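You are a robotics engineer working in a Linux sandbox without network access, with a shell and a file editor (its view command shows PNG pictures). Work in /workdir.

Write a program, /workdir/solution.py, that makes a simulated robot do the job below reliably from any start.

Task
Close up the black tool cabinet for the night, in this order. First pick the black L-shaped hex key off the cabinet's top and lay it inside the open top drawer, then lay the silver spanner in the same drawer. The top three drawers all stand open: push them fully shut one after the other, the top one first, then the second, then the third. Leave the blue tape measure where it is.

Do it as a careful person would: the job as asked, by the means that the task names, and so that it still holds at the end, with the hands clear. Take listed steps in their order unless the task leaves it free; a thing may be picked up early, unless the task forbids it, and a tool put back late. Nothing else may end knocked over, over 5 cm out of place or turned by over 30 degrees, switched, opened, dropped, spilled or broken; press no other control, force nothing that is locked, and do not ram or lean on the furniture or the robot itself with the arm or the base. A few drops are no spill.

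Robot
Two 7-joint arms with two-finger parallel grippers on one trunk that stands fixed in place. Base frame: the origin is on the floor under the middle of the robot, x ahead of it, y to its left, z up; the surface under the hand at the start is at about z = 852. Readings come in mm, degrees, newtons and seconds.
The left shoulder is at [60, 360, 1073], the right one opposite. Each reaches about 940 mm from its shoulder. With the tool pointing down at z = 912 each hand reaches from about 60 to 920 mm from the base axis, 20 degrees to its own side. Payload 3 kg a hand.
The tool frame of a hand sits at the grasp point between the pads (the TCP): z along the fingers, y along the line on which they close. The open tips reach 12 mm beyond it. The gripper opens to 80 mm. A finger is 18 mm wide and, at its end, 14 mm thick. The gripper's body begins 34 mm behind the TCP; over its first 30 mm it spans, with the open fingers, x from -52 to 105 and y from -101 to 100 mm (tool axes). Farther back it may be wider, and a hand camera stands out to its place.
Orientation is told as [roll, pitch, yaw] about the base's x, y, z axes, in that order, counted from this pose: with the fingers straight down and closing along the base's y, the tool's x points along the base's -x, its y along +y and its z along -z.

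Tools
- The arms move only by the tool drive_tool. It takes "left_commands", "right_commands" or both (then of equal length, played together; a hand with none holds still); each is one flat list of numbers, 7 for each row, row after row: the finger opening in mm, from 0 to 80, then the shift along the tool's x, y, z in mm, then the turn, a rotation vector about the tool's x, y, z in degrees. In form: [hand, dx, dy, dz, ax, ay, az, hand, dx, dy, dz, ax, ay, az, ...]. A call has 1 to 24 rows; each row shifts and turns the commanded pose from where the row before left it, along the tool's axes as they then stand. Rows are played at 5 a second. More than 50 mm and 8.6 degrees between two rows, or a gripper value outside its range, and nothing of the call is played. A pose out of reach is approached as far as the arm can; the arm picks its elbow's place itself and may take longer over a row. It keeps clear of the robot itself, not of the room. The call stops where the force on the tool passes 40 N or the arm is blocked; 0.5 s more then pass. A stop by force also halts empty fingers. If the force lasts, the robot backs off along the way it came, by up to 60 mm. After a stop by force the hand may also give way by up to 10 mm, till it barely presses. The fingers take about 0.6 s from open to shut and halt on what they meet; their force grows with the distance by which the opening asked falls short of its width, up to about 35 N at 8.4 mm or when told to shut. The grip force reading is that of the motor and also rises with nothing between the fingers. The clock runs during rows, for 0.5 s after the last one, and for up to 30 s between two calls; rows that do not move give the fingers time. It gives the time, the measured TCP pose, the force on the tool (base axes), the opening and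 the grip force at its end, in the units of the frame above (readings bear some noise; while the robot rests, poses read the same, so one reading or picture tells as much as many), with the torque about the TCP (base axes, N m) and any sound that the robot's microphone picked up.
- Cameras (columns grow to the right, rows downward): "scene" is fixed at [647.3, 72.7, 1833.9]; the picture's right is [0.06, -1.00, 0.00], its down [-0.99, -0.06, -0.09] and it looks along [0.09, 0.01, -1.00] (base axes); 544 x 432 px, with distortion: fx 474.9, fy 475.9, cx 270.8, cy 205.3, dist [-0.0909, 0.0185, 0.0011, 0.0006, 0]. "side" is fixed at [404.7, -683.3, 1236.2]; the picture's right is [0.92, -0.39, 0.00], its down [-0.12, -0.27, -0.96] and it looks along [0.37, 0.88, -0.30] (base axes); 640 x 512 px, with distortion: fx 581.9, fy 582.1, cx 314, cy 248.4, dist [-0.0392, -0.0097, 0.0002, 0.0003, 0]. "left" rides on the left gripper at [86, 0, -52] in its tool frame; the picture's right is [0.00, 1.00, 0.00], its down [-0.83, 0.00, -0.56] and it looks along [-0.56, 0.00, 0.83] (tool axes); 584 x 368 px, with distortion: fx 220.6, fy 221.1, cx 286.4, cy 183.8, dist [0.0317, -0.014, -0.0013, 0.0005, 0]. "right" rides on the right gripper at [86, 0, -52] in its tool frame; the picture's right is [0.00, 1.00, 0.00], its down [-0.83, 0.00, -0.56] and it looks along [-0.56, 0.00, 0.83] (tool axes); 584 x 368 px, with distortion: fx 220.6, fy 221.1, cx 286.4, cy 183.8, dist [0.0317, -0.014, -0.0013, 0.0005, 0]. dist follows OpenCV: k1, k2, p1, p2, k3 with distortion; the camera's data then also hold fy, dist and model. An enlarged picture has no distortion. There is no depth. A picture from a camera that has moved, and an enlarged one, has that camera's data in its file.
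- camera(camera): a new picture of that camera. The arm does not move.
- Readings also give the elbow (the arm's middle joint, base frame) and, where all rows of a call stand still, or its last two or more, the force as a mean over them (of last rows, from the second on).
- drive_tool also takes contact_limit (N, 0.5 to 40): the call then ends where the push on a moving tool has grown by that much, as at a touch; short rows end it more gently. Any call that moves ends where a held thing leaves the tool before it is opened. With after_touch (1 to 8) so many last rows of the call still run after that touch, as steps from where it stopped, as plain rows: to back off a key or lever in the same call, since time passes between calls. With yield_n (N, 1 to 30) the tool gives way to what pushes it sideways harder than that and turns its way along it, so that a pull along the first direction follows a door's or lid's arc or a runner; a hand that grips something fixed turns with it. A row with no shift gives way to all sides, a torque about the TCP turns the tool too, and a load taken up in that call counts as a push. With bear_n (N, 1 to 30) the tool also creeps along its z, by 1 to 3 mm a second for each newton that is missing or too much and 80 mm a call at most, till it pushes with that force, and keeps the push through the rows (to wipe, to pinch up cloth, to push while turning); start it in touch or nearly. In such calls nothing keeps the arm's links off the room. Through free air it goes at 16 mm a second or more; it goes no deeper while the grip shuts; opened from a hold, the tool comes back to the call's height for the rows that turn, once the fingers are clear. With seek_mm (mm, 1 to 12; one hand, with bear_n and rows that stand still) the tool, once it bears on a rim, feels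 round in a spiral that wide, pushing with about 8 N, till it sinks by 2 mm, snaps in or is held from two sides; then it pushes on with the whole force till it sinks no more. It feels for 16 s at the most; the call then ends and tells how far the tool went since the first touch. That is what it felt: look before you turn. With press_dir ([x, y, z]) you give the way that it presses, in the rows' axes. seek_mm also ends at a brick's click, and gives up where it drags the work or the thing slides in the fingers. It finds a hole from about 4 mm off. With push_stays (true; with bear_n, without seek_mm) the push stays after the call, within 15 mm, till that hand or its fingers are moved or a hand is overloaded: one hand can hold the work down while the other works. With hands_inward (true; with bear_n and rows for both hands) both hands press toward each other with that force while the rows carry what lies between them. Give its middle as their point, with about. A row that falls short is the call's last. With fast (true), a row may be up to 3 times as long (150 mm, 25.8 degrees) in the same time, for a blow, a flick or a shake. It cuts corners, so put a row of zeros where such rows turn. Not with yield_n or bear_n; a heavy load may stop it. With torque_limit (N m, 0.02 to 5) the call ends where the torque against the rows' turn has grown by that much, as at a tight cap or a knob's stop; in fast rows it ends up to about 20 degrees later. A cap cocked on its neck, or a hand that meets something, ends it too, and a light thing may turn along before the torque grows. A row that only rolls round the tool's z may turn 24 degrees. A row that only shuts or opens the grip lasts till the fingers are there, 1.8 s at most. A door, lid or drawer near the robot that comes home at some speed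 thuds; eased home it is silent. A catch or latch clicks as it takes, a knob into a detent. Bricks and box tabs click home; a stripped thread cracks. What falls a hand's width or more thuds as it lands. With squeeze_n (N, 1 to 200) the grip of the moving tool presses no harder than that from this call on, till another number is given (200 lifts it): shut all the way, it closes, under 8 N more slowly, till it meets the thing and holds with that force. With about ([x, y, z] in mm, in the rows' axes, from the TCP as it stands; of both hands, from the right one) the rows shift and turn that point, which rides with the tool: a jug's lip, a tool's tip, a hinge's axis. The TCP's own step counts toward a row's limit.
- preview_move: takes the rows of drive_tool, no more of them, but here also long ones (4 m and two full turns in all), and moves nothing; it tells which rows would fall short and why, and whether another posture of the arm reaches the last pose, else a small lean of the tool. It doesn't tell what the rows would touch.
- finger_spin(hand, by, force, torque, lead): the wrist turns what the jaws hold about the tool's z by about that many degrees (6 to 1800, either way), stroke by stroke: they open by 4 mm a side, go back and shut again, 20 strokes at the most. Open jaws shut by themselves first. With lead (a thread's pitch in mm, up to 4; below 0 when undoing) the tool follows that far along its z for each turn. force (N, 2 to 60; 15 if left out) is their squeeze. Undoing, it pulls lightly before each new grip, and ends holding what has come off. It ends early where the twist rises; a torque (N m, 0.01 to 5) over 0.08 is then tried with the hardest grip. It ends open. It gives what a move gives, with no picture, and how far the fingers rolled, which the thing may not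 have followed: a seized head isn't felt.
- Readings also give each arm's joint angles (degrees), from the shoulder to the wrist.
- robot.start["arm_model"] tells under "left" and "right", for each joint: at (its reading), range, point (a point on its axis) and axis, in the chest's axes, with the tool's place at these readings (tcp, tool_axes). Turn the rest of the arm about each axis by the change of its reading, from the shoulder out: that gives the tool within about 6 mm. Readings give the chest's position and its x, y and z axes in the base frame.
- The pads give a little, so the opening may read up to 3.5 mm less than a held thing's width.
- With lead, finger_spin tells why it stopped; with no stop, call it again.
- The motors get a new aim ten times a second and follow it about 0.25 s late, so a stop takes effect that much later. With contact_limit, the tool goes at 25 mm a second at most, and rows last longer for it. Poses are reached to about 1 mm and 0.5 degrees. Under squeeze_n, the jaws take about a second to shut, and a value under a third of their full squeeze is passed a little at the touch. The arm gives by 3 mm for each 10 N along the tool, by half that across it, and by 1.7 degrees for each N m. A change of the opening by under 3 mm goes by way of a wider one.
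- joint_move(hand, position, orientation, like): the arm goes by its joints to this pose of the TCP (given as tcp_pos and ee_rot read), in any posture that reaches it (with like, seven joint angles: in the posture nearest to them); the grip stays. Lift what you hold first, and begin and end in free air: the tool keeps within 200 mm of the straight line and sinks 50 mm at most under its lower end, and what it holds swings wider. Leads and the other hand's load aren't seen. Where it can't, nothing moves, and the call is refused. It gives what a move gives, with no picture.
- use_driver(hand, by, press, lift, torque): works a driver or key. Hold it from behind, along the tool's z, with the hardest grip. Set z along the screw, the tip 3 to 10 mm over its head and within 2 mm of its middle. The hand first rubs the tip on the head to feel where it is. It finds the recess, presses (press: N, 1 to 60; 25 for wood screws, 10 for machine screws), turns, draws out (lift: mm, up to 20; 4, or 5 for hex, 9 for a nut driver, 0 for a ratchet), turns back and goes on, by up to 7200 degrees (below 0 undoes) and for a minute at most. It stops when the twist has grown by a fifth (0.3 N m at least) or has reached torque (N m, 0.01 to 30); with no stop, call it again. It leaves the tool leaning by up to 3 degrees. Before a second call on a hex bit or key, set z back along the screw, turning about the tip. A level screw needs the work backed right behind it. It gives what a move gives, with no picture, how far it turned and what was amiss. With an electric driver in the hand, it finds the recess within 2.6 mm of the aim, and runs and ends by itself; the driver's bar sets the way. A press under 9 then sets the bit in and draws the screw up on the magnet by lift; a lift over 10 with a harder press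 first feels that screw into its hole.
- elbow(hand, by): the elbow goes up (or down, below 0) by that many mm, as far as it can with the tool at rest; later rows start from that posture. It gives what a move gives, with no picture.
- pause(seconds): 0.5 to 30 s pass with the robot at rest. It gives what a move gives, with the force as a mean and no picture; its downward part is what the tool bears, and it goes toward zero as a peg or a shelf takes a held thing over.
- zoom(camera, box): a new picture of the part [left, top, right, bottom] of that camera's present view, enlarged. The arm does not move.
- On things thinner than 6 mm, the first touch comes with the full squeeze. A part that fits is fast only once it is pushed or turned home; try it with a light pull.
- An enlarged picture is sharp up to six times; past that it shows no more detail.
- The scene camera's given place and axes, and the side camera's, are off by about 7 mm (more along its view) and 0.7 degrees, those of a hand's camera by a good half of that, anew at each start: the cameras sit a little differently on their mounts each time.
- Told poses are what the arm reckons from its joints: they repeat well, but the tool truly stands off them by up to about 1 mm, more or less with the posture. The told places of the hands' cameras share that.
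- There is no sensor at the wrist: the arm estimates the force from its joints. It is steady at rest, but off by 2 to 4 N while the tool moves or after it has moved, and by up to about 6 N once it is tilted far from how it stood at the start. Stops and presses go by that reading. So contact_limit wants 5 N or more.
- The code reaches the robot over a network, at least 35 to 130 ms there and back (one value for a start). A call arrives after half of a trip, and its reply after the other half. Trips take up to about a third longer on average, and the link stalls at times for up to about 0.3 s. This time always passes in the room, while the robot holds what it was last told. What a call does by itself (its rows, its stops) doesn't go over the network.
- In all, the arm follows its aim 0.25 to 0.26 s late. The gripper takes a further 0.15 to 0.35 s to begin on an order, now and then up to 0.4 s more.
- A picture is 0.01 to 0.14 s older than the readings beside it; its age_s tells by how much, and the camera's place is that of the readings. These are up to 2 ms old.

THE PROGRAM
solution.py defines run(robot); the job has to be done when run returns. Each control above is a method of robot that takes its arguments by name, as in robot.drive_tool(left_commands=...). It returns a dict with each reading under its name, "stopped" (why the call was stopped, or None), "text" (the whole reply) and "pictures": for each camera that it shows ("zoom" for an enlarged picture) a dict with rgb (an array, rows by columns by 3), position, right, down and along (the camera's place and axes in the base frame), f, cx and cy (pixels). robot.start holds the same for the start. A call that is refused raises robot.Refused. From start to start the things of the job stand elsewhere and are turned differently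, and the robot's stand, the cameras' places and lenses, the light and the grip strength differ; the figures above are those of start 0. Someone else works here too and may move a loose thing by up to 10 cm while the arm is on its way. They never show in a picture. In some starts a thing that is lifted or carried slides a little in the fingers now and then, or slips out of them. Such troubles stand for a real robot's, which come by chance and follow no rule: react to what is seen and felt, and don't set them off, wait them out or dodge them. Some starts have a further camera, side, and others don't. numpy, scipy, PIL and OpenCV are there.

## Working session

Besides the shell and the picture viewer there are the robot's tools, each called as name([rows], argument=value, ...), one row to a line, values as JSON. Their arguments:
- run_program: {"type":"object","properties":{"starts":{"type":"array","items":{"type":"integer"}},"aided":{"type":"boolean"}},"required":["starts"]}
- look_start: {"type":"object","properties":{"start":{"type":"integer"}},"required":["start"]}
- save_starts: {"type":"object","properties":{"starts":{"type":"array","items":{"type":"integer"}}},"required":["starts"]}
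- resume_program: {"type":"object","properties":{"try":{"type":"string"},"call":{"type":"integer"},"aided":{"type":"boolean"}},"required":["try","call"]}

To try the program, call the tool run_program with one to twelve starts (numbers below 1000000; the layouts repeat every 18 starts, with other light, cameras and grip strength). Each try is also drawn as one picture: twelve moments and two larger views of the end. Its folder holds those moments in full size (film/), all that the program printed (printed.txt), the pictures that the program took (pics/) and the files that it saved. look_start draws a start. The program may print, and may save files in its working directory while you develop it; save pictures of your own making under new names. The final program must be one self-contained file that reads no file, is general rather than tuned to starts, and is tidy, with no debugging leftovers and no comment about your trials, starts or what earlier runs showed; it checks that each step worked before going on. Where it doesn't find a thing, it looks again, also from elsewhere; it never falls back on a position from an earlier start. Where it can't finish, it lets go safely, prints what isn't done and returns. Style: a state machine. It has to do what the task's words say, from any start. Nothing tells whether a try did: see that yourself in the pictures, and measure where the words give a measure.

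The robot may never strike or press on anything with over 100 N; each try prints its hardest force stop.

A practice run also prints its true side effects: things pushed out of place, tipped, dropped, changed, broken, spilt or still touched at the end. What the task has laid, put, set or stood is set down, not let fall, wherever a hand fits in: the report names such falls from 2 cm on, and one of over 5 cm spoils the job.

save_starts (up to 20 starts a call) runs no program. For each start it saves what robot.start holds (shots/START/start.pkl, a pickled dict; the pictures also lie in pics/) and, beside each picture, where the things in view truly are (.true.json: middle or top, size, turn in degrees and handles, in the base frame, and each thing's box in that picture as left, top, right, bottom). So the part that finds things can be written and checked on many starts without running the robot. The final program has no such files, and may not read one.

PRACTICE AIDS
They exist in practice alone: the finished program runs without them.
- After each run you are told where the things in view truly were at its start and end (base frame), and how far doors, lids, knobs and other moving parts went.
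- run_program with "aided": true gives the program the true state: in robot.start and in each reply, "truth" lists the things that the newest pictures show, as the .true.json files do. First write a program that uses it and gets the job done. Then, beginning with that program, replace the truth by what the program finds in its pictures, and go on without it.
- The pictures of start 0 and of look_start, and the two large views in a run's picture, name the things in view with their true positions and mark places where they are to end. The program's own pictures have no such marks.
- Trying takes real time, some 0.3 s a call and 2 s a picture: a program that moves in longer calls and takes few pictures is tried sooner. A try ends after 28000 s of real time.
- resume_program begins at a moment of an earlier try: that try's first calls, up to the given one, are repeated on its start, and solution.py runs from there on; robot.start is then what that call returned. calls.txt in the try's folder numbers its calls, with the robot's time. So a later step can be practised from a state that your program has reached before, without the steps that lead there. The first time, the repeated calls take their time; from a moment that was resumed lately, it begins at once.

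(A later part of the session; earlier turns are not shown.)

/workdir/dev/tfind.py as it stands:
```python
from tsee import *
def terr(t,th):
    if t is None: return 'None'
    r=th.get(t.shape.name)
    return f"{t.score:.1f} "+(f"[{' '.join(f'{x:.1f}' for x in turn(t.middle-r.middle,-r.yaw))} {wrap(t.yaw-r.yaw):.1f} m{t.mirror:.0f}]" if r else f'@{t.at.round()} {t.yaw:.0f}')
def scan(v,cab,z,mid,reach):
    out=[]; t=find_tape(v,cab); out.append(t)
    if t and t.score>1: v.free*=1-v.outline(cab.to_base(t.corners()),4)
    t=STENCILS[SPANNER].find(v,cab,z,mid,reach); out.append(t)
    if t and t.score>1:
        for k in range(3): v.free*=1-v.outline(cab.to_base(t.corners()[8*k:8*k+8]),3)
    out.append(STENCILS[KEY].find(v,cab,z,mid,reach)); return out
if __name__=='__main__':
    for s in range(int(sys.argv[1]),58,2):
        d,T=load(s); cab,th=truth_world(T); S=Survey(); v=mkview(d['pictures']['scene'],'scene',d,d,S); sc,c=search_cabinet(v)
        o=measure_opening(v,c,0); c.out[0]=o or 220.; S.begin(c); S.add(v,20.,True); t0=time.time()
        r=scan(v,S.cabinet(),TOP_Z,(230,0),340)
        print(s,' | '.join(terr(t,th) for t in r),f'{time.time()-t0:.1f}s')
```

```bash
cd /workdir/dev; sed -n 300,315p src/10_geom.py; sed -n 1,118p src/20_plan.py; cat src/34_things.py
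```

```text
        ease = np.diag([0.0, 0.0, 20.0, 0.0, 30.0, 0.0, 0.0])
        for round_ in range(30):
            points, axes = self.chain(joints)
            error = np.r_[pose[:3] - points[7], 300.0 * Rotation.from_matrix(wanted @ axes[7:]).as_rotvec()]
            jacobian = np.r_[np.cross(axes[:7], points[7] - points[:7]).T, 300.0 * axes[:7].T]
            lean = np.r_[np.cross(axes[:3], axes[3])[:, 2], np.zeros(4)]
            wishes = np.r_[100.0 * (np.sin(np.radians(swivel)) - axes[3, 2]), -ease @ np.radians(joints)]
            stiffness = np.diag(np.where((joints <= low) | (joints >= high), 300.0, 50.0))
            step = np.degrees(np.linalg.lstsq(np.r_[3.0 * jacobian, [100.0 * lean], ease, stiffness],
                                              np.r_[3.0 * error, 0.85 ** round_ * wishes, np.zeros(7)], rcond=None)[0])
            joints = np.clip(joints + step * min(1.0, 15.0 / np.abs(step).max()), low, high)
            if np.abs(step).max() < 0.4:
                break
        return joints if np.linalg.norm(error) < 5.0 else None


# ---------------------------------------------------------------- planning

BODY_ROOM, FINGER_ROOM, LOAD_ROOM, ARM_ROOM = 5.0, 2.0, 6.0, 20.0
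HOVER_UP, HOVER_BACK = 24.0, 75.0
LIFT, RELEASE, PUSH_RUN_UP = 32.0, 22.0, 30.0


@dataclass
class Touch:
    """How a hand takes hold of a thing, and its way on from there."""
    hand: str
    pose: np.ndarray
    thing: Thing
    cost: float
    width: float = 0.0                    # of the bar between the fingers; 0 for a press from above
    opening: float = 0.0
    swivel: float = 0.0
    way: list = None

    @property
    def above(self):
        return shifted(self.pose, z=HOVER_UP)

    @property
    def hover(self):
        return backed(self.above, HOVER_BACK)

    @property
    def approach(self):
        return [self.hover, backed(self.above, HOVER_BACK / 2), self.above, self.pose]

    @property
    def stations(self):
        return [self.hover, self.pose, self.way[-1]]

    @property
    def load(self):
        return in_hand(self.thing.spheres(), self.pose)

    def resembles(self, other):
        change = np.abs(self.pose - other.pose)
        return self.hand == other.hand and np.linalg.norm(change[:3]) < 25.0 and change[3:].max() < 13.0

    def repeats(self, other):
        return self.resembles(other) and self.width == other.width and self.thing.apart(other.thing) < 10.0


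@dataclass
class Push:
    """A straight push on a drawer's handle, while the hand may lean further over."""
    hand: str
    drawer: int
    b: float
    yaw: float
    pitches: tuple                        # at the start and at the end
    length: float
    cost: float = 0.0
    swivel: float = 0.0

    def pose(self, out):
        """The pose with the fingertips on the handle's lip when the drawer is out so far."""
        pitch = np.interp(out, (15.0, self.length), self.pitches[::-1])
        pose = np.array([-HANDLE - out, self.b, HANDLE_Z - LIP / 2 - self.drawer * DRAWER_STEP, self.yaw, pitch])
        tips = np.array([(-9.0, y, 12.0) for y in (-14.0, 14.0)]) @ tool_axes(pose).T
        return shifted(pose, -tips[:, 0].max(), 0.0, -tips[0, 2])

    @property
    def stations(self):
        return [self.pose(share * self.length) for share in (1.0, 0.5, 0.0)]

    def repeats(self, other):
        return self.hand == other.hand and abs(self.b - other.b) < 75.0


class Planner:
    """Finds poses and ways that the arms reach and that keep clear of the cabinet and the things."""

    def __init__(self, cabinet, arms, others, failed=()):
        self.cabinet, self.arms, self.failed = cabinet, arms, failed
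        self.loose = [solid for thing in others for solid in thing.solids()]
        self.solids = np.array(cabinet.solids() + self.loose)

    def standing_on(self, z):
        """The solids that rise above a surface."""
        return self.solids[self.solids[:, 2] + self.solids[:, 5] > z + 1.0]

    def room(self, hand, pose, opening, load=None):
        """The clearance of a hand in free air, with what it holds."""
        spheres = [self.arms[hand].spheres(pose), carried(finger_spheres(opening), pose)]
        if load is not None:
            spheres.append(carried(load, pose))
        return clearance(np.vstack(spheres), self.solids)

    def passable(self, hand, poses, opening, load=None, room=LOAD_ROOM):
        way = between(poses, 20.0, 8.0)
        return (all(self.arms[hand].allows(pose) for pose in way)
                and all(self.room(hand, pose, opening, load) >= room for pose in way))

    def elbow(self, hand, poses):
        """The swivel that takes the arm best through the poses, and its cost; None if none does."""
        arm, best = self.arms[hand], None
        for swivel in (0.0, -15.0, 15.0, -30.0, 30.0):
            joints, cost = None, 0.0
            for pose in poses:
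                joints = arm.posture(pose, swivel, joints)
                room = -np.inf if joints is None else clearance(arm.links(joints), self.solids)
                if room < ARM_ROOM:
                    break
                slack = np.abs(arm.limits - joints[:, None]).min()
                cost = max(cost, 0.1 * abs(swivel) + 0.25 * max(0.0, 80.0 - room) + 0.5 * max(0.0, 20.0 - slack)
                           + 0.1 * max(0.0, abs(joints[4]) - 50.0))
            else:
                if best is None or cost < best[1]:
                    best = swivel, cost
            if best and best[1] <= 0.1 * (abs(swivel) + 15.0):
                break
        return best

class Stencil:
    """How a flat thing looks from above: strokes (x0, y0, x1, y1, radius) less holes.

    It is brighter or darker than the ground by the given contrast at least. A dark bar may
    have a shining top facet, which is filled in up to the given width.
    """

    def __init__(self, shape, strokes, holes, contrast, facet=0, mirrors=(1.0,)):
        self.shape, self.tone, self.least, self.facet, self.mirrors = shape, np.sign(contrast), abs(contrast), facet, mirrors
        points = np.stack(np.meshgrid(np.arange(-100.0, 115.0), np.arange(-50.0, 51.0)), axis=-1).reshape(-1, 2)
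        distances = np.array([self.distance(points, stroke) for stroke in strokes])
        outside = np.max([distances.min(axis=0), *(-self.distance(points, hole) for hole in holes)], axis=0)
        near = outside < 6.0
        self.points, self.inside, zones = points[near], outside[near] < 0.0, distances.argmin(axis=0)[near]
        self.weights = np.where(self.inside, 1.0 / self.inside.sum(), -1.0 / (~self.inside).sum())
        x0, y0, x1, y1, _ = np.array(strokes)[zones].T
        left = (x1 - x0) * (self.points[:, 1] - y0) > (y1 - y0) * (self.points[:, 0] - x0)
        self.bodies = [(zones == zone) & self.inside for zone in range(len(strokes))]
        self.flanks = [[flank for side in (left, ~left) if (flank := (zones == zone) & ~self.inside & side).any()]
                       for zone in range(len(strokes))]

    @staticmethod
    def distance(points, stroke):
        offsets, run = points - stroke[:2], np.subtract(stroke[2:4], stroke[:2])
        share = np.clip(offsets @ run / max(run @ run, 1.0), 0.0, 1.0)
        return np.linalg.norm(offsets - share[:, None] * run, axis=1) - stroke[4]

    def layers(self, view, cabinet, chart, z):
        """A surface's tones, counted upward toward the thing's own, and which of its cells are in sight."""
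        points = chart.points(z + 5.0)
        pixels = view.project(cabinet.to_base(points))
        known = ((sample(view.free, pixels) > 0.99) & cabinet.shows(points, cabinet.from_base(view.position))).astype(np.float32)
        tones = float(self.tone) * np.log(sample(cv2.GaussianBlur(view.grey, (0, 0), 0.7), pixels) / 30.0 + 0.2)
        tones = np.where(known > 0.0, tones, cv2.blur(tones * known, (61, 61)) / (cv2.blur(known, (61, 61)) + 1e-3))
        if self.facet:
            disc = cv2.getStructuringElement(cv2.MORPH_ELLIPSE, (self.facet, self.facet))
            tones = cv2.morphologyEx(cv2.GaussianBlur(tones, (0, 0), 0.7), cv2.MORPH_CLOSE, disc)
        return tones, known

    def relief(self, tones, known):
        """By how much each cell stands out from the ground round it."""
        ground = cv2.medianBlur(np.clip(55.0 * tones + 128.5, 0.0, 255.0).astype(np.uint8), 35 if self.facet else 51)
        return np.clip(tones - (ground.astype(np.float32) - 128.0) / 55.0, 0.0, 6.0 * self.least) * known

    def candidates(self, chart, relief, z):
        """The few places where the stencil fits best on a coarse grid."""
        coarse, half, found = cv2.pyrDown(relief), 50, []
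        for mirror, yaw in itertools.product(self.mirrors, np.arange(0.0, 360.0, 5.0)):
            cells = np.round(turn((self.points - self.shape.balance) * (1.0, mirror), yaw) / (2.0 * chart.cell)).astype(int) + half
            kernel = np.zeros((2 * half + 1, 2 * half + 1), np.float32)
            np.add.at(kernel, tuple(cells.T), self.weights)
            fit = cv2.filter2D(coarse, -1, kernel, borderType=cv2.BORDER_CONSTANT)
            row, column = np.unravel_index(fit.argmax(), fit.shape)
            at = chart.places[2 * row, 2 * column] - turn(np.multiply(self.shape.balance, (1.0, mirror)), yaw)
            found.append(Thing(self.shape, at, yaw, z, mirror, float(fit.max())))
        best = []
        for thing in sorted(found, key=lambda each: -each.score):
            if len(best) < 6 and all(thing.apart(other) > 20.0 for other in best):
                best.append(thing)
        return best

    def under(self, chart, layer, thing):
        """A layer's values at the stencil's points."""
        return sample(layer, ((thing.spot(self.points) - chart.places[0, 0]) / chart.cell)[None, :, ::-1])[0]

    def contrasts(self, chart, tones, known, thing):
        """How well each stroke in sight stands out from both its sides; 1 is just credible."""
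        tones, seen = self.under(chart, tones, thing), self.under(chart, known, thing) > 0.9
        return [6.0 * np.tanh((tones[body & seen].mean() - max(tones[flank & seen].mean() for flank in flanks)) / (6.0 * self.least))
                for body, flanks in zip(self.bodies, self.flanks)
                if seen[body].mean() > 0.4 and all(seen[flank].mean() > 0.2 for flank in flanks)]

    def settle(self, chart, relief, known, rough):
        """Fit a candidate closely."""
        def changed(change):
            return rough.moved(rough.middle, change[:2], change[2])

        def misfit(change):
            return 1e-3 * self.least * (change @ change) - self.under(chart, relief, changed(change)) @ weights

        weights = self.weights * self.under(chart, known, rough)
        return changed(minimize(misfit, np.zeros(3), method="Nelder-Mead",
                                options={"initial_simplex": np.r_[[[-0.5] * 3], 2.0 * np.eye(3)], "xatol": 0.1, "fatol": 1.0}).x)

    def find(self, view, cabinet, z, middle, reach):
        """The best match on a surface round a place, or None. It is scored by its faintest stroke above all."""
        chart, matches = Chart(middle, reach, 1.0), []
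        tones, known = self.layers(view, cabinet, chart, z)
        relief = self.relief(tones, known)
        for rough in self.candidates(chart, relief, z) if known.sum() > 2000.0 else ():
            thing = self.settle(chart, relief, known, rough)
            contrasts = self.contrasts(chart, tones, known, thing)
            share = len(contrasts) / len(self.bodies)
            if share > 0.6 and cabinet.has_room_for(thing):
                thing.score = share ** 1.5 * (min(contrasts) + np.mean(contrasts)) / 2
                matches.append(thing)
        return max(matches, key=lambda thing: thing.score, default=None)

    def has_left(self, view, cabinet, thing):
        """Whether a picture shows that the thing no longer lies where it did."""
        chart = Chart(thing.middle, 125.0, 1.0)
        contrasts = self.contrasts(chart, *self.layers(view, cabinet, chart, thing.z), thing)
        return bool(contrasts) and np.mean(contrasts) < 0.7


STENCILS = {
    KEY: Stencil(KEY, ((0, 0, 50, 0, 4.8), (50, 0, 100, 0, 4.8), (0, 8, 0, 36, 4.8)), (), -0.09, facet=9, mirrors=(1.0, -1.0)),
    SPANNER: Stencil(SPANNER, ((-76, 0, -76, 0, 11.0), (-64, 0, -4, 0, 5.8), (-4, 0, 56, 0, 6.8), (73, 0, 73, 0, 15.0)),
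                     ((-76, 0, -76, 0, 6.3), (77, 0, 95, 0, 6.5)), 0.12)}


def draw_tape(chart, z, eye, tape):
    """The tape measure's blue side discs and button, as an eye sees them against a level plane."""
    def drum(*rings):
        angles = np.radians(np.arange(0.0, 360.0, 20.0))
        return [(radius * np.cos(angle) - 2.5, side * y, 33.0 + radius * np.sin(angle)) for radius, y in rings for angle in angles]

    side, image = np.sign(turn(eye[:2] - tape.at, -tape.yaw)[1]), np.zeros(chart.places.shape[:2], np.float32)
    for blue, points in ((1.0, drum((25.5, -15.0), (24.5, -18.0))), (0.0, drum((26.0, -15.0), (32.5, -10.0), (32.5, 10.0), (26.0, 15.0))),
                         (1.0, drum((25.5, 15.0), (24.5, 18.0))), (0.3, drum((14.0, 18.0))),
                         (1.0, [(x, y, height) for x, height in ((13.0, 66.0), (24.0, 66.0), (29.0, 56.0)) for y in (-7.0, 7.0)])):
        points = turn(points, tape.yaw) + (*tape.at, tape.z)
        places = eye[:2] + (points[:, :2] - eye[:2]) * (z - eye[2]) / (points[:, 2:] - eye[2])
        cells = np.round(16.0 * (places - chart.places[0, 0]) / chart.cell).astype(np.int32)
        cv2.fillConvexPoly(image, cv2.convexHull(cells[:, ::-1].copy()), blue, shift=4)
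    return cv2.GaussianBlur(image, (0, 0), 1.2)


def find_tape(view, cabinet):
    """The tape measure on the cabinet's top; a score of 1 is just credible."""
    z, eye, chart = TOP_Z + 45.0, cabinet.from_base(view.position), Chart((DEPTH / 2, 0.0), HALF_WIDTH, 3.0)
    colours = np.log(cv2.GaussianBlur(view.rgb, (0, 0), 0.8) + 12.0)
    blue = colours[..., 2] - (colours[..., 0] + colours[..., 1]) / 2
    pixels = view.project(cabinet.to_base(chart.points(z)))
    known = (sample(view.free, pixels) > 0.99) & (np.abs(chart.places[..., 0] - DEPTH / 2) < DEPTH / 2)
    if known.sum() < 300 or eye[2] < z + 60.0:
        return None
    blue = (np.clip((blue - np.median(sample(blue, pixels)[known]) - 0.12) / 0.25, 0.0, 1.0) * view.free).astype(np.float32)
    mass, at = chart.peak(cv2.blur(sample(blue, pixels) * known, (19, 19)), 0.0)
    if mass < 0.03:
        return None
    tape = Thing(TAPE, at, 0.0)
    for angles in (np.arange(0.0, 360.0, 10.0), np.arange(-20.0, 21.0, 4.0)):
        wide, close, fits = Chart(tape.at, 135.0, 1.5), Chart(tape.at, 99.0, 1.5), []
        seen = sample(blue, view.project(cabinet.to_base(wide.points(z))))
        for yaw in tape.yaw + angles:
            fit = cv2.matchTemplate(seen, draw_tape(close, z, eye, Thing(TAPE, tape.at, yaw)), cv2.TM_CCORR_NORMED)
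            shift = (np.array(np.unravel_index(fit.argmax(), fit.shape)) - wide.half + close.half) * wide.cell
            fits.append(Thing(TAPE, tape.at + shift, yaw, score=float(fit.max()) / 0.6))
        tape = max(fits, key=lambda each: each.score)
    return tape
```

```bash
cd /workdir/dev; cat src/40_rig.py src/45_eyes.py
```

```text
# ---------------------------------------------------------------- moving

class Rig:
    """The robot's calls, with poses in the cabinet's frame."""

    def __init__(self, robot):
        self.robot = robot
        self.now = dict(robot.start)
        self.opening = {hand: 80.0 for hand in HANDS}
        self.refer_to(Cabinet(np.zeros(2), 0.0))

    def refer_to(self, cabinet):
        self.cabinet = cabinet
        self.arms = {hand: Arm(hand, self.robot.start, cabinet) for hand in HANDS}

    def call(self, name, **arguments):
        reply = getattr(self.robot, name)(**arguments)
        self.now.update(reply)
        return reply

    def rest(self, seconds=0.5):
        self.call("pause", seconds=seconds)

    def frame(self, hand):
        """The measured TCP and tool axes in the base frame."""
        turned = Rotation.from_euler("xyz", self.now[f"{hand}_ee_rot"], degrees=True)
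        return np.array(self.now[f"{hand}_tcp_pos"], float), turned.as_matrix() @ TOOL_DOWN

    def pose(self, hand):
        position, axes = self.frame(hand)
        yaw, pitch = np.degrees([np.arctan2(-axes[0, 1], axes[1, 1]), np.arctan2(axes[2, 0], -axes[2, 2])])
        pose = np.array([*self.cabinet.from_base(position), yaw - self.cabinet.yaw, pitch])
        return self.arms[hand].unwound(pose, self.joints(hand)[6])

    def joints(self, hand):
        return np.array(self.now[f"{hand}_joint angles"], float)

    def gap(self, hand):
        return self.now[f"{hand}_finger_gap"]

    def force(self, hand):
        return turn(self.now[f"{hand}_wrist_force"], -self.cabinet.yaw)

    def spheres(self, hand):
        """The whole arm as it stands, in the base frame."""
        spheres = np.r_[self.arms[hand].links(self.joints(hand)), carried(np.r_[BODY, finger_spheres(self.gap(hand))], self.pose(hand))]
        return np.c_[self.cabinet.to_base(spheres[:, :3]), spheres[:, 3]]

    def rows(self, hand, poses):
        position, axes = self.frame(hand)
        rows = []
        for pose in poses:
            to_position, to_axes = self.cabinet.to_base(pose[:3]), turn(tool_axes(pose).T, self.cabinet.yaw).T
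            rows.append([self.opening[hand], *((to_position - position) @ axes),
                         *Rotation.from_matrix(axes.T @ to_axes).as_rotvec(degrees=True)])
            position, axes = to_position, to_axes
        return np.array(rows)

    def reaches(self, hand, waypoints):
        """Whether the robot itself expects to get along this way."""
        for step in (120.0, 250.0, 2000.0):
            rows = self.rows(hand, between([self.pose(hand), *waypoints], step, step / 4))
            if len(rows) <= 24:
                break
        try:
            reply = self.robot.preview_move(**{f"{hand}_commands": rows.ravel().tolist()})
        except self.robot.Refused:
            return True
        return "fall short" not in reply["text"]

    def follow(self, hand, poses, **options):
        """Drive through the poses, one a row; tells why it stopped early, else None."""
        rows = self.rows(hand, poses)
        for part in np.array_split(rows, -(-len(rows) // 24)):
            stopped = self.call("drive_tool", **{f"{hand}_commands": part.ravel().tolist()}, **options)["stopped"]
            if stopped:
                return stopped
        return None

    def move(self, hand, waypoints, step=35.0, turn_step=7.0, **options):
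        return self.follow(hand, between([self.pose(hand), *waypoints], step, turn_step), **options)

    def swing(self, hand, pose, swivel):
        """Go to a nearby pose by the joints, which settles where the elbow is."""
        joints = self.arms[hand].posture(pose, swivel)
        if joints is not None:
            axes = turn(tool_axes(pose).T, self.cabinet.yaw).T
            try:
                return self.call("joint_move", hand=hand, position=self.cabinet.to_base(pose[:3]).tolist(), like=joints.tolist(),
                                 orientation=Rotation.from_matrix(axes @ TOOL_DOWN).as_euler("xyz", degrees=True).tolist())["stopped"]
            except self.robot.Refused:
                pass
        return self.move(hand, [pose])

    def miss(self, hand, pose):
        """How far the hand is from a pose, a degree counted as 2 mm."""
        error = self.pose(hand) - pose
        return float(np.linalg.norm([*error[:3], 2.0 * wrap(error[3]), 2.0 * error[4]]))

    def trim(self, hand, pose, within=1.8):
        """Let the arm come to rest and take out what it lacks of a pose; False if it is far off."""
        for _ in range(2):
            self.rest()
            if not within < self.miss(hand, pose) < 25.0:
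                break
            self.move(hand, [pose], step=4.0, turn_step=2.0)
        return self.miss(hand, pose) < 4.0

    def grip(self, hand, opening):
        if opening != self.opening[hand]:
            self.opening[hand] = float(opening)
            self.call("drive_tool", **{f"{hand}_commands": [self.opening[hand], 0, 0, 0, 0, 0, 0] * 3})

    def touch_down(self, hand, pose):
        """Lower the hand gently till it touches something; gives its height over the pose then."""
        if not self.move(hand, [shifted(pose, z=4.0)], step=5.0, contact_limit=8.0):
            self.move(hand, [shifted(pose, z=-6.0)], step=0.7, contact_limit=5.0)
        self.rest()
        return self.pose(hand)[2] - pose[2]


class Eyes:
    """Takes pictures and keeps what they showed: the cabinet's place and where the things lie."""

    def __init__(self, rig):
        self.rig, self.survey, self.things = rig, Survey(), {}
        self.scene = self.view("scene", rig.robot.start["pictures"]["scene"])

    def view(self, camera, picture):
        view = View(camera, picture, self.survey.mount(camera))
        for hand in HANDS:
            if hand == camera:
                view.show_fingers(*self.rig.frame(hand), self.rig.gap(hand))
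            else:
                view.hide(self.rig.spheres(hand))
        return view

    def look(self, camera):
        return self.view(camera, self.rig.robot.camera(camera=camera)["pictures"][camera])

    def close_up(self, a0, a1, z):
        """The scene camera's enlarged picture of a stretch of the cabinet, over its whole width."""
        corners = np.array([(a, b, z) for a in (a0, a1) for b in (-HALF_WIDTH, HALF_WIDTH)])
        pixels = np.clip(self.scene.project(self.rig.cabinet.to_base(corners)), 0.0, self.scene.grey.shape[::-1])
        low, high = pixels.min(axis=0).astype(int), pixels.max(axis=0).astype(int)
        if (high - low).min() < 40:
            return self.look("scene")
        return self.view("scene", self.rig.robot.zoom(camera="scene", box=[*low.tolist(), *high.tolist()])["pictures"]["zoom"])

    def measure(self, view, leeway, with_drawer=False):
        """Refine the cabinet's place from a picture."""
        self.survey.add(view.without(self.rig.cabinet, self.things.values()), leeway, with_drawer)
        self.rig.refer_to(self.survey.cabinet())

    def others(self, shape):
        return [thing for thing in self.things.values() if thing.shape is not shape]

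    def has_left(self, hand, thing):
        view = self.look(hand).without(self.rig.cabinet, self.others(thing.shape))
        return STENCILS[thing.shape].has_left(view, self.rig.cabinet, thing)

    def scan(self, view, wanted, z, middle, reach):
        """Search a surface round a place for a thing, and note any others that show; tells whether it is there."""
        cabinet = self.rig.cabinet
        if z == TOP_Z:
            tape, old = find_tape(view, cabinet), self.things.get(TAPE)
            if tape and tape.score > (1.3 if old else 1.0) and (not old or np.linalg.norm(tape.at - old.at) > 30.0):
                self.things[TAPE] = tape
        found = False
        for shape in (SPANNER, KEY):
            old = self.things.get(shape)
            if shape is wanted or not old or old.z == z:
                brighter = [thing for thing in self.others(shape) if thing.shape is not KEY]
                thing = STENCILS[shape].find(view.without(cabinet, brighter), cabinet, z, middle, reach)
                if thing and thing.score > (1.0 if shape is wanted else 1.6):
                    self.things[shape], found = thing, found or shape is wanted
        return found
```

```bash
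cd /workdir/dev; cat src/50_job.py; cat harness.py; cat brief.sh; cat rl.py
```

```text
# ---------------------------------------------------------------- the job

class State(Enum):
    LOCATE = auto()        # find the cabinet
    SURVEY = auto()        # measure it closely with a hand's camera
    SEEK = auto()          # find the next thing
    APPROACH = auto()      # plan how to take it, and go over it
    AIM = auto()           # look at it again and come down to just above it
    SLIDE = auto()         # draw it to where the fingers can take it
    PINCH = auto()         # take hold of it
    CARRY = auto()         # lift it and bring it over the drawer
    PUT_BACK = auto()      # set it down where it lay, as its way is blocked
    RECOVER = auto()       # look where it went after it slipped
    LAY = auto()           # set it down and let go
    CONFIRM = auto()       # see that it lies in the drawer
    SHUT = auto()          # push the next drawer home
    INSPECT = auto()       # withdraw and see that all is shut
    GIVE_UP = auto()
    END = auto()


class Job:
    """The state machine. Each state has a method of its name, which returns the next state."""

    VISITS = {State.LOCATE: 3, State.SURVEY: 3, State.SEEK: 8, State.SHUT: 4}

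    def __init__(self, robot):
        self.rig = Rig(robot)
        self.eyes = Eyes(self.rig)
        self.to_lay, self.to_shut, self.mishaps = [KEY, SPANNER], [0, 1, 2], []
        self.at_work, self.hand = set(HANDS), None
        self.touch, self.failed, self.doubted = None, [], None
        self.visits, self.misses, self.inspections = Counter(), 0, 0

    def run(self):
        state = State.LOCATE
        while state is not State.END:
            self.visits[state] += 1
            if self.visits[state] > self.VISITS.get(state, 20):
                state = State.GIVE_UP
            try:
                state = getattr(self, state.name.lower())()
            except Exception as trouble:
                print(f"Step {state.name} broke off: {trouble!r}")
                state = State.END if state is State.GIVE_UP else State.GIVE_UP
        left = ([f"the {shape.name} isn't laid in the drawer" for shape in self.to_lay]
                + [f"the {DRAWERS[index]} drawer isn't shut" for index in self.to_shut])
        if left:
            print("Not done: " + "; ".join(left) + ".", *self.mishaps)
        else:
            print("The three drawers are shut.", *(self.mishaps or ["The hex key and the spanner are laid in the top one."]))

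    # ------------------------------------------------------------ shared steps

    def planner(self, without=None):
        return Planner(self.rig.cabinet, self.rig.arms, self.eyes.others(without), self.failed)

    def next_step(self):
        self.touch, self.failed, self.doubted = None, [], None
        self.visits, self.misses = Counter(), 0
        if self.to_lay:
            return State.APPROACH if self.to_lay[0] in self.eyes.things else State.SEEK
        return State.SHUT if self.to_shut else State.INSPECT

    def glide(self, hand, waypoints, swivel):
        """Go along a way by the joints; tells why it stopped early, else None."""
        for pose, lean in self.planner().hops(hand, self.rig.pose(hand), waypoints, swivel):
            stopped = self.rig.swing(hand, pose, lean)
            if stopped:
                return stopped
        return None

    def park(self, hands):
        for hand in sorted(self.at_work & set(hands)):
            planner = self.planner()
            pose = planner.parking(hand)
            way = planner.route(hand, self.rig.pose(hand), pose, self.rig.opening[hand])
            if not self.glide(hand, way, (planner.elbow(hand, [pose]) or (0.0,))[0]):
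                self.at_work.discard(hand)
            self.rig.rest()

    def travel(self, hand, pose, swivel, opening):
        """Bring an empty hand to a pose, with the other one out of its way; tells whether it got there."""
        self.park(set(HANDS) - {hand})
        self.at_work.add(hand)
        self.hand = hand
        way = self.planner().route(hand, self.rig.pose(hand), pose, max(opening, self.rig.opening[hand]))
        self.rig.grip(hand, min(opening, self.rig.opening[hand]))
        stopped = self.glide(hand, way, swivel)
        self.rig.grip(hand, opening)
        return not stopped and self.rig.trim(hand, pose)

    def withdraw(self):
        """Lift the empty hand straight off the surface under it, and open it for a clear view."""
        pose = self.rig.pose(self.hand)
        lifted = shifted(pose, z=max(HOVER_UP, TOP_Z + tip_drop(pose[4]) + HOVER_UP - pose[2]))
        self.rig.move(self.hand, [lifted, backed(lifted, HOVER_BACK)] if pose[2] > TOP_Z else [lifted], step=12.0)
        self.rig.grip(self.hand, 80.0)
        self.rig.rest()

    def let_go(self, pose):
        """Ease the held thing off the surface that it has touched, release it there and withdraw."""
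        self.rig.move(self.hand, [shifted(pose, z=self.rig.pose(self.hand)[2] + 1.0 - pose[2])])
        self.rig.grip(self.hand, self.touch.width + RELEASE)
        self.withdraw()

    def choose(self, like=None):
        """A pinch for the next thing if there is one, else a slide; but a touch like the given one before all."""
        thing = self.eyes.things[self.to_lay[0]]
        planner = self.planner(without=thing.shape)
        touches = ((like and (planner.picks if like.width else planner.slides)(thing, like))
                   or planner.picks(thing) or planner.slides(thing))
        return touches[0] if touches else None

    def holding(self):
        if not (self.touch and self.touch.width) or self.rig.opening[self.hand]:
            return False
        return self.touch.width - 5.0 < self.rig.gap(self.hand) < self.touch.width + 4.0

    def borne_out(self, thing):
        """Whether a new sighting puts the thing where a doubted one did."""
        return self.doubted is not None and self.doubted is not thing and self.doubted.apart(thing) < 8.0

    # ------------------------------------------------------------ finding the cabinet and the things

    def locate(self):
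        """Look from above and, where that didn't serve, with one hand's camera and then with the other's."""
        camera = ("scene", *HANDS)[self.visits[State.LOCATE] - 1]
        if camera == "scene":
            self.rig.refer_to(search_cabinet(self.eyes.scene)[1])
            self.park(HANDS)
        else:
            lookout = [*self.rig.cabinet.from_base((400.0, 180.0 * SIDE[camera], 1230.0)), -self.rig.cabinet.yaw, 0.0]
            self.travel(camera, np.array(lookout), 0.0, 80.0)
        view = self.eyes.look(camera)
        score, cabinet = search_cabinet(view)
        cabinet.out[0] = measure_opening(view, cabinet, 0)
        if score < 2.5 or not cabinet.out[0]:
            return State.LOCATE
        self.eyes.survey.begin(cabinet)
        self.eyes.measure(view, 20.0 if camera == "scene" else 30.0, with_drawer=True)
        return State.SURVEY

    def survey(self):
        """Look back over the front rim at the drawer."""
        stands = self.planner().stands((hand, np.array([a, b, TRAVEL_Z - 10.0, -SIDE[hand] * yaw, 0.0])) for hand in HANDS
                                       for a, yaw in ((0.0, 155.0), (30.0, 125.0)) for b in (-240.0, -150.0, -50.0, 50.0, 150.0, 240.0))
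        for hand, pose, swivel in stands[self.visits[State.SURVEY] - 1:][:1]:
            if self.travel(hand, pose, swivel, 80.0):
                self.eyes.measure(self.eyes.look(hand), 25.0, with_drawer=True)
                if self.eyes.survey.doubt[3] < 2.0:
                    return State.SEEK
        return State.SURVEY

    def seek(self):
        """Search the whole top and the drawer: from above and, where that didn't serve, with a hand's camera."""
        wanted, out = self.to_lay[0], self.rig.cabinet.out[0]
        surfaces = ((TOP_Z, 0.0, DEPTH), (FLOOR_Z, -out, 0.0))
        self.misses += 1
        if self.misses % 2:
            self.park(HANDS)
            for z, a0, a1 in surfaces:
                if self.eyes.scan(self.eyes.close_up(a0, a1, z), wanted, z, ((a0 + a1) / 2, 0.0), HALF_WIDTH):
                    return State.APPROACH
            return State.SEEK
        for a, b in ((130.0, 190.0), (130.0, 0.0), (130.0, -190.0), (-130.0, -150.0), (-130.0, 150.0)):
            stands = (stand for back in (0.0, 60.0, 120.0) for stand in self.planner().stands(
                (hand, np.array([a - back, b, TRAVEL_Z + 20.0, yaw, 34.0])) for hand in HANDS for yaw in (135.0, 180.0, 225.0)))
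            for hand, pose, swivel in itertools.islice(stands, 1):
                if self.travel(hand, pose, swivel, 80.0):
                    view = self.eyes.look(hand)
                    self.eyes.measure(view, 8.0)
                    if any(self.eyes.scan(view, wanted, z, (a + 50.0, b), 260.0) for z, _, _ in surfaces):
                        return State.APPROACH
        if self.visits[State.LAY] or self.visits[State.RECOVER]:
            self.mishaps.append(f"The {self.to_lay.pop(0).name} left the hand and wasn't seen again; it may not be in the drawer.")
            return self.next_step()
        return State.SEEK

    # ------------------------------------------------------------ laying a thing in the drawer

    def approach(self):
        self.touch = touch = self.choose()
        if touch is None:
            if self.eyes.things[self.to_lay[0]].z == FLOOR_Z:
                self.mishaps.append(f"The {self.to_lay.pop(0).name} slipped into the top drawer and lies where it fell, out of the hand's reach.")
                return self.next_step()
            self.failed = []
            return State.SEEK
        if self.travel(touch.hand, touch.hover, touch.swivel, 80.0):
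            return State.AIM
        self.failed.append(touch)
        return State.APPROACH

    def aim(self):
        hand, planned, old = self.hand, self.touch, self.eyes.things[self.to_lay[0]]
        view = self.eyes.look(hand)
        self.eyes.measure(view, 8.0)
        if self.eyes.scan(view, old.shape, old.z, old.middle, 200.0):
            self.misses = 0
        elif not self.borne_out(old):
            self.doubted = old
            return State.SEEK
        self.touch = touch = planned and self.choose(like=planned)
        if not (touch and touch.resembles(planned)):
            return State.APPROACH
        if not self.rig.reaches(hand, [*touch.approach, *touch.way]):
            self.failed.append(touch)
            return State.APPROACH
        self.rig.grip(hand, touch.opening)
        if self.rig.move(hand, touch.approach[:3], step=12.0, turn_step=4.0) or not self.rig.trim(hand, touch.above):
            self.failed.append(touch)
        elif not touch.width:
            return State.SLIDE
        elif self.borne_out(touch.thing) or not self.eyes.has_left(hand, touch.thing):
            return State.PINCH
        self.doubted = touch.thing
        self.rig.move(hand, [touch.hover], step=12.0)
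        self.rig.grip(hand, 80.0)
        self.rig.rest()
        return State.AIM

    def slide(self):
        touch, hand = self.touch, self.hand
        height = self.rig.touch_down(hand, touch.pose)
        if -5.5 < height < 4.0:
            self.rig.move(hand, [shifted(touch.pose, z=height - 1.0)])
            self.rig.move(hand, [shifted(touch.way[0], z=height - 1.0)], step=6.0, turn_step=2.0, contact_limit=20.0)
            self.rig.rest()
            end = self.rig.pose(hand)
            self.eyes.things[touch.thing.shape] = touch.thing.moved(touch.pose[:2], end[:2] - touch.pose[:2], end[3] - touch.pose[3])
        self.withdraw()
        self.failed.append(touch)
        self.touch = None
        return State.AIM

    def pinch(self):
        touch, hand = self.touch, self.hand
        height = self.rig.touch_down(hand, touch.pose)
        if height < 2.8:
            self.rig.move(hand, [shifted(touch.pose, z=height + 1.0)])
            self.rig.grip(hand, 0.0)
            self.rig.rest()
            if self.holding():
                return State.CARRY
            self.rig.grip(hand, touch.opening)
        self.withdraw()
        self.failed.append(touch)
        self.doubted = touch.thing
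        return State.AIM

    def carry(self):
        touch, hand = self.touch, self.hand
        stopped = self.rig.move(hand, touch.way[:1], step=8.0)
        if not stopped and self.holding():
            stopped = self.glide(hand, touch.way[1:-1], touch.swivel)
        if not stopped and self.holding():
            stopped = not self.rig.trim(hand, touch.way[-2])
        if not self.holding():
            return State.RECOVER
        return State.PUT_BACK if stopped else State.LAY

    def put_back(self):
        touch, hand = self.touch, self.hand
        pose = self.rig.pose(hand)
        self.failed.append(touch)
        for waypoint in (shifted(pose, z=touch.way[0][2] - pose[2]), touch.way[0]):
            if self.rig.move(hand, [waypoint], step=12.0, turn_step=4.0) and self.holding():
                return State.GIVE_UP
            if not self.holding():
                return State.RECOVER
        self.rig.touch_down(hand, touch.pose)
        self.let_go(touch.pose)
        return State.AIM

    def recover(self):
        shape, place = self.to_lay[0], self.rig.pose(self.hand)[:2]
        del self.eyes.things[shape]
        self.rig.grip(self.hand, self.touch.width + RELEASE)
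        self.withdraw()
        view = self.eyes.look(self.hand)
        found = any(self.eyes.scan(view, shape, z, place, 230.0) for z in (TOP_Z, FLOOR_Z)[::1 if place[0] > 0.0 else -1])
        return State.APPROACH if found else State.SEEK

    def lay(self):
        touch, berth = self.touch, self.touch.way[-1]
        height = self.rig.touch_down(self.hand, berth)
        if not self.holding():
            return State.RECOVER
        if height > 15.0:
            return State.PUT_BACK
        self.let_go(berth)
        laid = touch.thing.moved(touch.pose[:2], berth[:2] - touch.pose[:2], berth[3] - touch.pose[3])
        laid.z = FLOOR_Z
        self.eyes.things[laid.shape] = laid
        return State.CONFIRM

    def confirm(self):
        laid = self.eyes.things[self.to_lay[0]]
        if not self.eyes.scan(self.eyes.look(self.hand), laid.shape, FLOOR_Z, laid.middle, 130.0):
            self.park(HANDS)
            if not self.eyes.scan(self.eyes.close_up(-self.rig.cabinet.out[0], 0.0, FLOOR_Z), laid.shape, FLOOR_Z, laid.middle, 200.0):
                return State.SEEK
        self.to_lay.pop(0)
        return self.next_step()

    # ------------------------------------------------------------ shutting the drawers

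    def shut(self):
        index, cabinet = self.to_shut[0], self.rig.cabinet
        if index or self.failed:
            cabinet.out[index] = measure_opening(self.eyes.look("scene"), cabinet, index) or cabinet.out[index]
        self.eyes.things = {shape: thing for shape, thing in self.eyes.things.items() if thing.z == TOP_Z}
        pushes = self.planner().pushes(index, self.hand)
        if not pushes:
            return State.GIVE_UP
        push, hand = pushes[0], pushes[0].hand
        self.failed.append(push)
        if not self.travel(hand, push.pose(push.length), push.swivel, 0.0) or not self.rig.reaches(hand, push.stations[1:]):
            return State.SHUT
        quick = np.linspace(push.length, 20.0, int(push.length / 15.0) + 2)[1:]
        if not self.rig.follow(hand, [push.pose(out) for out in quick], contact_limit=22.0):
            self.rig.follow(hand, [push.pose(out) for out in np.arange(18.5, -11.0, -1.25)], contact_limit=15.0)
        self.rig.rest()
        end = self.rig.pose(hand)
        left = push.pose(0.0)[0] - end[0]
        self.rig.move(hand, [shifted(end, a=-70.0)], step=12.0)
        self.rig.rest()
        if left > 5.0:
            cabinet.out[index] = left
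            return State.SHUT
        cabinet.out[self.to_shut.pop(0)] = 0.0
        return self.next_step()

    def inspect(self):
        self.park(HANDS)
        view, cabinet = self.eyes.look("scene"), self.rig.cabinet
        cabinet.out = [measure_opening(view, cabinet, index) or 0.0 for index in range(3)]
        self.to_shut = [index for index in range(3) if cabinet.out[index]]
        self.inspections += 1
        return self.next_step() if self.to_shut and self.inspections < 3 else State.END

    def give_up(self):
        """Set down whatever is held, where it came from or else on what is under it, and withdraw."""
        if self.holding():
            self.put_back()
        if self.holding():
            pose = self.rig.pose(self.hand)
            floor = shifted(pose, z=FLOOR_Z + tip_drop(pose[4]) - pose[2])
            self.rig.touch_down(self.hand, floor)
            self.let_go(floor)
        self.park(HANDS)
        return State.END


def run(robot):
    Job(robot).run()


# ======== development harness
import pickle, time, traceback, builtins
_LOG=[]
def print(*a):
    t=' '.join(map(str,a)); _LOG.append(t)
    if not t.startswith(('  ','==')): builtins.print(t)
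def _truth_world(T):
    t=T['top tool cabinet drawer']; yaw=T['top tool cabinet drawer inside']['yaw']+90; a=turn((1.,0),yaw)
    o=(np.array(t['handles'][0][:2])+a*t['now']+np.array(t['centre'][:2])+a*(t['now']-163)+np.array(T['top tool cabinet drawer inside']['top'][:2])+a*(t['now']-253))/3
    return Cabinet(o+31*a,yaw,[220.,100.,100.])
_NAMES={KEY:('large hex key',(50,18)),SPANNER:('spanner',(0,0)),TAPE:('tape measure',(0,0))}
def _f(v,n=1): return '['+' '.join(f'{x:.{n}f}' for x in v)+']'
class _Log:
    def __init__(s,robot):
        s.r=robot; s.start=robot.start; s.Refused=robot.Refused; s.T={}; s.pics=[]; s.tag=''; s.now=dict(robot.start); s.up(robot.start); s.n=0; s.job=None
        s.cab=_truth_world(s.T) if s.T else None
    def up(s,r):
        for t in r.get('truth',[]): s.T[t['name']]=t
    def __getattr__(s,name):
        def f(**k):
            s.n+=1
            try: r=getattr(s.r,name)(**k)
            except s.Refused as e: print(f'  #{s.n} REFUSED {name} {e}'); raise
            s.up(r); s.now.update({a:b for a,b in r.items() if a not in('pictures','truth')})
            for c,p in r.get('pictures',{}).items():
                j=s.job
                s.pics.append(dict(tag=s.tag,cam=k.get('camera'),pic=p,now={a:b for a,b in s.now.items() if a not in('pictures','truth','arm_model')},T=dict(s.T),seen=[t['name'] for t in r.get('truth',[])],
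                    state=j.eyes.survey.state.copy(),out=list(j.rig.cabinet.out),things={t.shape.name:(t.at,t.yaw,t.z,t.mirror) for t in j.eyes.things.values()}))
                print(f'  #{s.n} pic{len(s.pics)-1} {name} {k.get("camera")}')
            if name in('drive_tool','joint_move'):
                h=k.get('hand') or ('left' if 'left_commands' in k else 'right'); j=s.job; j.rig.now.update(r)
                extra=[l for l in r['text'].split('\n') if not l.startswith(('left','right','t:','chest','stop'))]
                print(f"  #{s.n} t{r['t']:.0f} {h[0]} {'J' if name=='joint_move' else len(k[h+'_commands'])//7} p{_f(j.rig.pose(h))} F{_f(j.rig.force(h),0)} g{r[h+'_finger_gap']} q{_f(r[h+'_joint angles'],0)}",
                      ('dq'+_f(np.array(r[h+'_joint angles'])-k['like'],0)) if 'like' in k else '',(r['stopped'] or '').split(';')[0].replace('the force on the tool changed by as much as was asked','CONTACT').replace('(the readings are from after the stop)',''),extra or '')
            if name=='preview_move' and 'every row' not in r['text']: print('  preview',r['text'])
            return r
        return f
def _terr(L,job,t):
    if t is None: return 'None'
    s=f'{t.shape.name} s{t.score:.1f} {_f(t.at,0)} {t.yaw:.0f} z{t.z:.0f}'
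    n,off=_NAMES[t.shape]
    if n in L.T:
        r=L.T[n]; c=job.rig.cabinet; y=r['yaw']-c.yaw; r=Thing(t.shape,c.from_base(r['centre'])[:2]-turn(off,y),y)
        s+=f' err{_f(turn(t.middle-r.middle,-r.yaw))} {wrap(t.yaw-r.yaw):.1f}'
    return s
def run(robot):
    L=_Log(robot); job=L.job=Job(L)
    for st in State:
        if st is State.END: continue
        def wrapped(m=getattr(job,st.name.lower()),st=st):
            L.tag=st.name; print(f'== {st.name} t{L.now["t"]:.0f} call{L.n}'); return m()
        setattr(job,st.name.lower(),wrapped)
    m=job.eyes.measure
    def measure(*a,**k):
        m(*a,**k); c=job.rig.cabinet; S=job.eyes.survey
        print('  CAB',_f([*L.cab.from_base([*c.at,0])[:2],c.yaw-L.cab.yaw,c.out[0]-220]) if L.cab else _f([*c.at,c.yaw,c.out[0]]),'doubt',_f(S.doubt[:4]),[len(x[1]) for x in S.marks[-2:]],_f(S.mount(a[0].camera)))
    job.eyes.measure=measure
    sc=search_cabinet
    def _sc(v): r=sc(v); print(f'  SEARCH {r[0]:.1f}'); return r
    globals().update(search_cabinet=_sc)
    for stc in STENCILS.values():
        def find(*a,f=stc.find): r=f(*a); print('  FIND',_terr(L,job,r)); return r
        def has_left(*a,f=stc.has_left): r=f(*a); print('  HAS_LEFT',r,_terr(L,job,a[2])); return r
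        stc.find=find; stc.has_left=has_left
    ft,mo=find_tape,measure_opening
    def _ft(*a): r=ft(*a); print('  FIND',_terr(L,job,r)); return r
    def _mo(*a): r=mo(*a); print('  OPENING',a[2],r); return r
    globals().update(find_tape=_ft,measure_opening=_mo)
    ch=job.choose
    def choose(like=None):
        t0=time.time(); g=ch(like)
        print('  PLAN',g and f"{'pick' if g.width else 'SLIDE'} {g.hand} {_f(g.pose,0)} sw{g.swivel} open{g.opening} cost{g.cost:.0f} -> {_f(g.way[-1],0)} n{len(g.way)} {time.time()-t0:.1f}s"); return g
    job.choose=choose
    pp=Planner.pushes
    def pushes(*a):
        r=pp(*a); print('  PUSH',r and f'{r[0].hand} {r[0].pitches} cost{r[0].cost:.0f} sw{r[0].swivel}',r and _f(r[0].pose(0.))); return r
    Planner.pushes=pushes
    td=job.rig.touch_down
    def touch_down(h,p): r=td(h,p); print(f'  TOUCH {r:.1f} F{_f(job.rig.force(h))}'); return r
    job.rig.touch_down=touch_down
    rng=np.random.default_rng(int(sum(robot.start['left_tcp_pos'])*10)+_SEED); done=set()
    if 'rim' in _INJECT:
        gl=job.glide
        def glide(hand,way,swivel):
            if L.tag=='CARRY' and job.touch.thing.shape not in done and job.touch.thing.z==TOP_Z:
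                t=job.touch; done.add(t.thing.shape); a=rng.uniform(*_RANGE)
                for p in between([job.rig.pose(hand),*way],3.,3.):
                    th=t.thing.moved(t.pose[:2],p[:2]-t.pose[:2],p[3]-t.pose[3])
                    if th.middle[0]<a: break
                gl(hand,[p],swivel); job.rig.rest(); print(f'  DROP at {_f(th.middle)} yaw {wrap(th.yaw):.0f}'); job.rig.grip(hand,t.width+14); job.rig.rest(); job.rig.grip(hand,0.); job.rig.rest(); return 'slipped'
            return gl(hand,way,swivel)
        job.glide=glide
    if 'locate' in _INJECT:
        def _sc2(v):
            r=_sc(v)
            return (0.,r[1]) if v.camera=='scene' or (v.camera=='left' and skip) else r
        skip=rng.random()<.4; globals().update(search_cabinet=_sc2)
    if 'far' in _INJECT:
        slid=set(); sl=job.slide; ch2=job.choose
        def slide(): slid.add(job.to_lay[0]); return sl()
        def choose2(like=None):
            if job.to_lay[0] in slid: return ch2(like)
            th=job.eyes.things[job.to_lay[0]]; P=job.planner(without=th.shape); fb=P.fit_body
            P.fit_body=lambda t: (t.width or (t.pose[4]==48 and np.linalg.norm(t.pose[:2]-th.middle)>(55 if th.shape is SPANNER else 28))) and fb(t)
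            hv=P.havens; P.havens=lambda t: [h for h in hv(t.moved(t.middle,np.array([-40.,0]),0.)) if np.linalg.norm(h[1].middle-t.middle)>30]
            g=(like and P.slides(th,like)) or P.slides(th)
            if not g: slid.add(job.to_lay[0]); return ch2(like)
            g=g[0]; print('  PLAN forced',g.hand,_f(g.pose,0),'->',_f(g.way[0],0),_f(th.middle,0),f'{th.yaw:.0f}'); return g
        job.slide=slide; job.choose=choose2
    if 'putback' in _INJECT:
        gl2=job.glide
        def glide2(hand,way,swivel):
            if L.tag=='CARRY' and job.touch.thing.shape not in done:
                done.add(job.touch.thing.shape); ps=between([job.rig.pose(hand),*way],10.,5.); gl2(hand,[ps[int(rng.uniform(.1,.99)*len(ps))]],swivel)
                if job.touch.thing.shape is SPANNER: raise ValueError('injected')
                return 'blocked'
            return gl2(hand,way,swivel)
        job.glide=glide2
    if 'noshut' in _INJECT:
        def shut(): print('== STOP'); job.park(HANDS); job.eyes.close_up(-220.,DEPTH,TOP_Z); return State.END
        job.shut=shut
    try: job.run()
    except Exception: print(traceback.format_exc())
    finally:
        open('log.txt','w').write('\n'.join(_LOG)); builtins.print(' '.join(l.split()[1][:4] for l in _LOG if l.startswith('==')))
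        pickle.dump(dict(start={a:b for a,b in robot.start.items() if a!='pictures'},pics=L.pics),open('pics.pkl','wb'))
#!/bin/bash
# brief.sh RUN : states and key lines only
grep -E "^==|FIND (hex|span)|PLAN|HAS_LEFT|TOUCH|OPENING|PUSH|SEARCH|REFUSED|preview|Trace|Error|left the|blocked|passed|heard|DROP|SHIFT" /workdir/runs/$1/log.txt | grep -v "spanner s-\?0\.\|key s-\?0\.[0-4]" | cut -c1-${2:-140}
from tfind import *
from rect2 import tile
from plot import plot
import glob
class Run:
    def __init__(s,name):
        s.dir=glob.glob(f'/workdir/runs/*{name}*')[0] if not name.startswith('/') else name
        D=pickle.load(open(s.dir+'/pics.pkl','rb')); s.start=D['start']; s.P=D['pics']
    def get(s,i,final=False):
        e=s.P[i]; S=Survey(); S.state[:]=(s.P[min(i+1,len(s.P)-1)] if not final else s.P[-1])['state']; cab=S.cabinet(); cab.out=list(e['out'])
        v=mkview(e['pic'],e['cam'],e['now'],s.start,S); th={}
        for n,sh,off in (('large hex key',KEY,(50,18)),('spanner',SPANNER,(0,0)),('tape measure',TAPE,(0,0))):
            if n in e['T']:
                r=e['T'][n]; y=r['yaw']-cab.yaw; th[sh.name]=Thing(sh,cab.from_base(r['centre'])[:2]-turn(off,y),y,TOP_Z if r['centre'][2]>930 else FLOOR_Z)
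        return e,v,cab,th
def pic(v,k=1,lab=''):
    im=cv2.resize(gam(v.rgb,.6)[:,:,::-1],None,fx=k,fy=k,interpolation=cv2.INTER_CUBIC); cv2.putText(im,lab,(3,14),0,.5,(0,255,255)); return im
def patch(v,cab,mid,z,reach=110,cell=.6,things=(),lab=''):
    ch=Chart(mid,reach,cell); px=v.project(cab.to_base(ch.points(z+5.))); im=gam(sample(v.rgb,px),.5)[:,:,::-1].copy()
    kn=(sample(v.free,px)>.99)&cab.shows(ch.points(z+5.),cab.from_base(v.position)); im[~kn,0]=np.minimum(255,im[~kn,0].astype(int)+50)
    for t,col in things:
        if t is None: continue
        for x0,x1,y0,y1 in t.shape.parts:
            P=((t.spot([(x0,y0),(x1,y0),(x1,y1),(x0,y1)])-ch.places[0,0])/cell)[:,::-1]
            for p in P: cv2.circle(im,tuple(np.round(p).astype(int)),2,col,-1)
    cv2.putText(im,lab,(3,14),0,.45,(0,255,255)); return im
if __name__=='__main__':
    R=Run(sys.argv[1]); cv2.imwrite('m1.png',tile([pic(R.get(int(i))[1],1,f"{i} {R.P[int(i)]['tag']}") for i in sys.argv[2:]],3))
```

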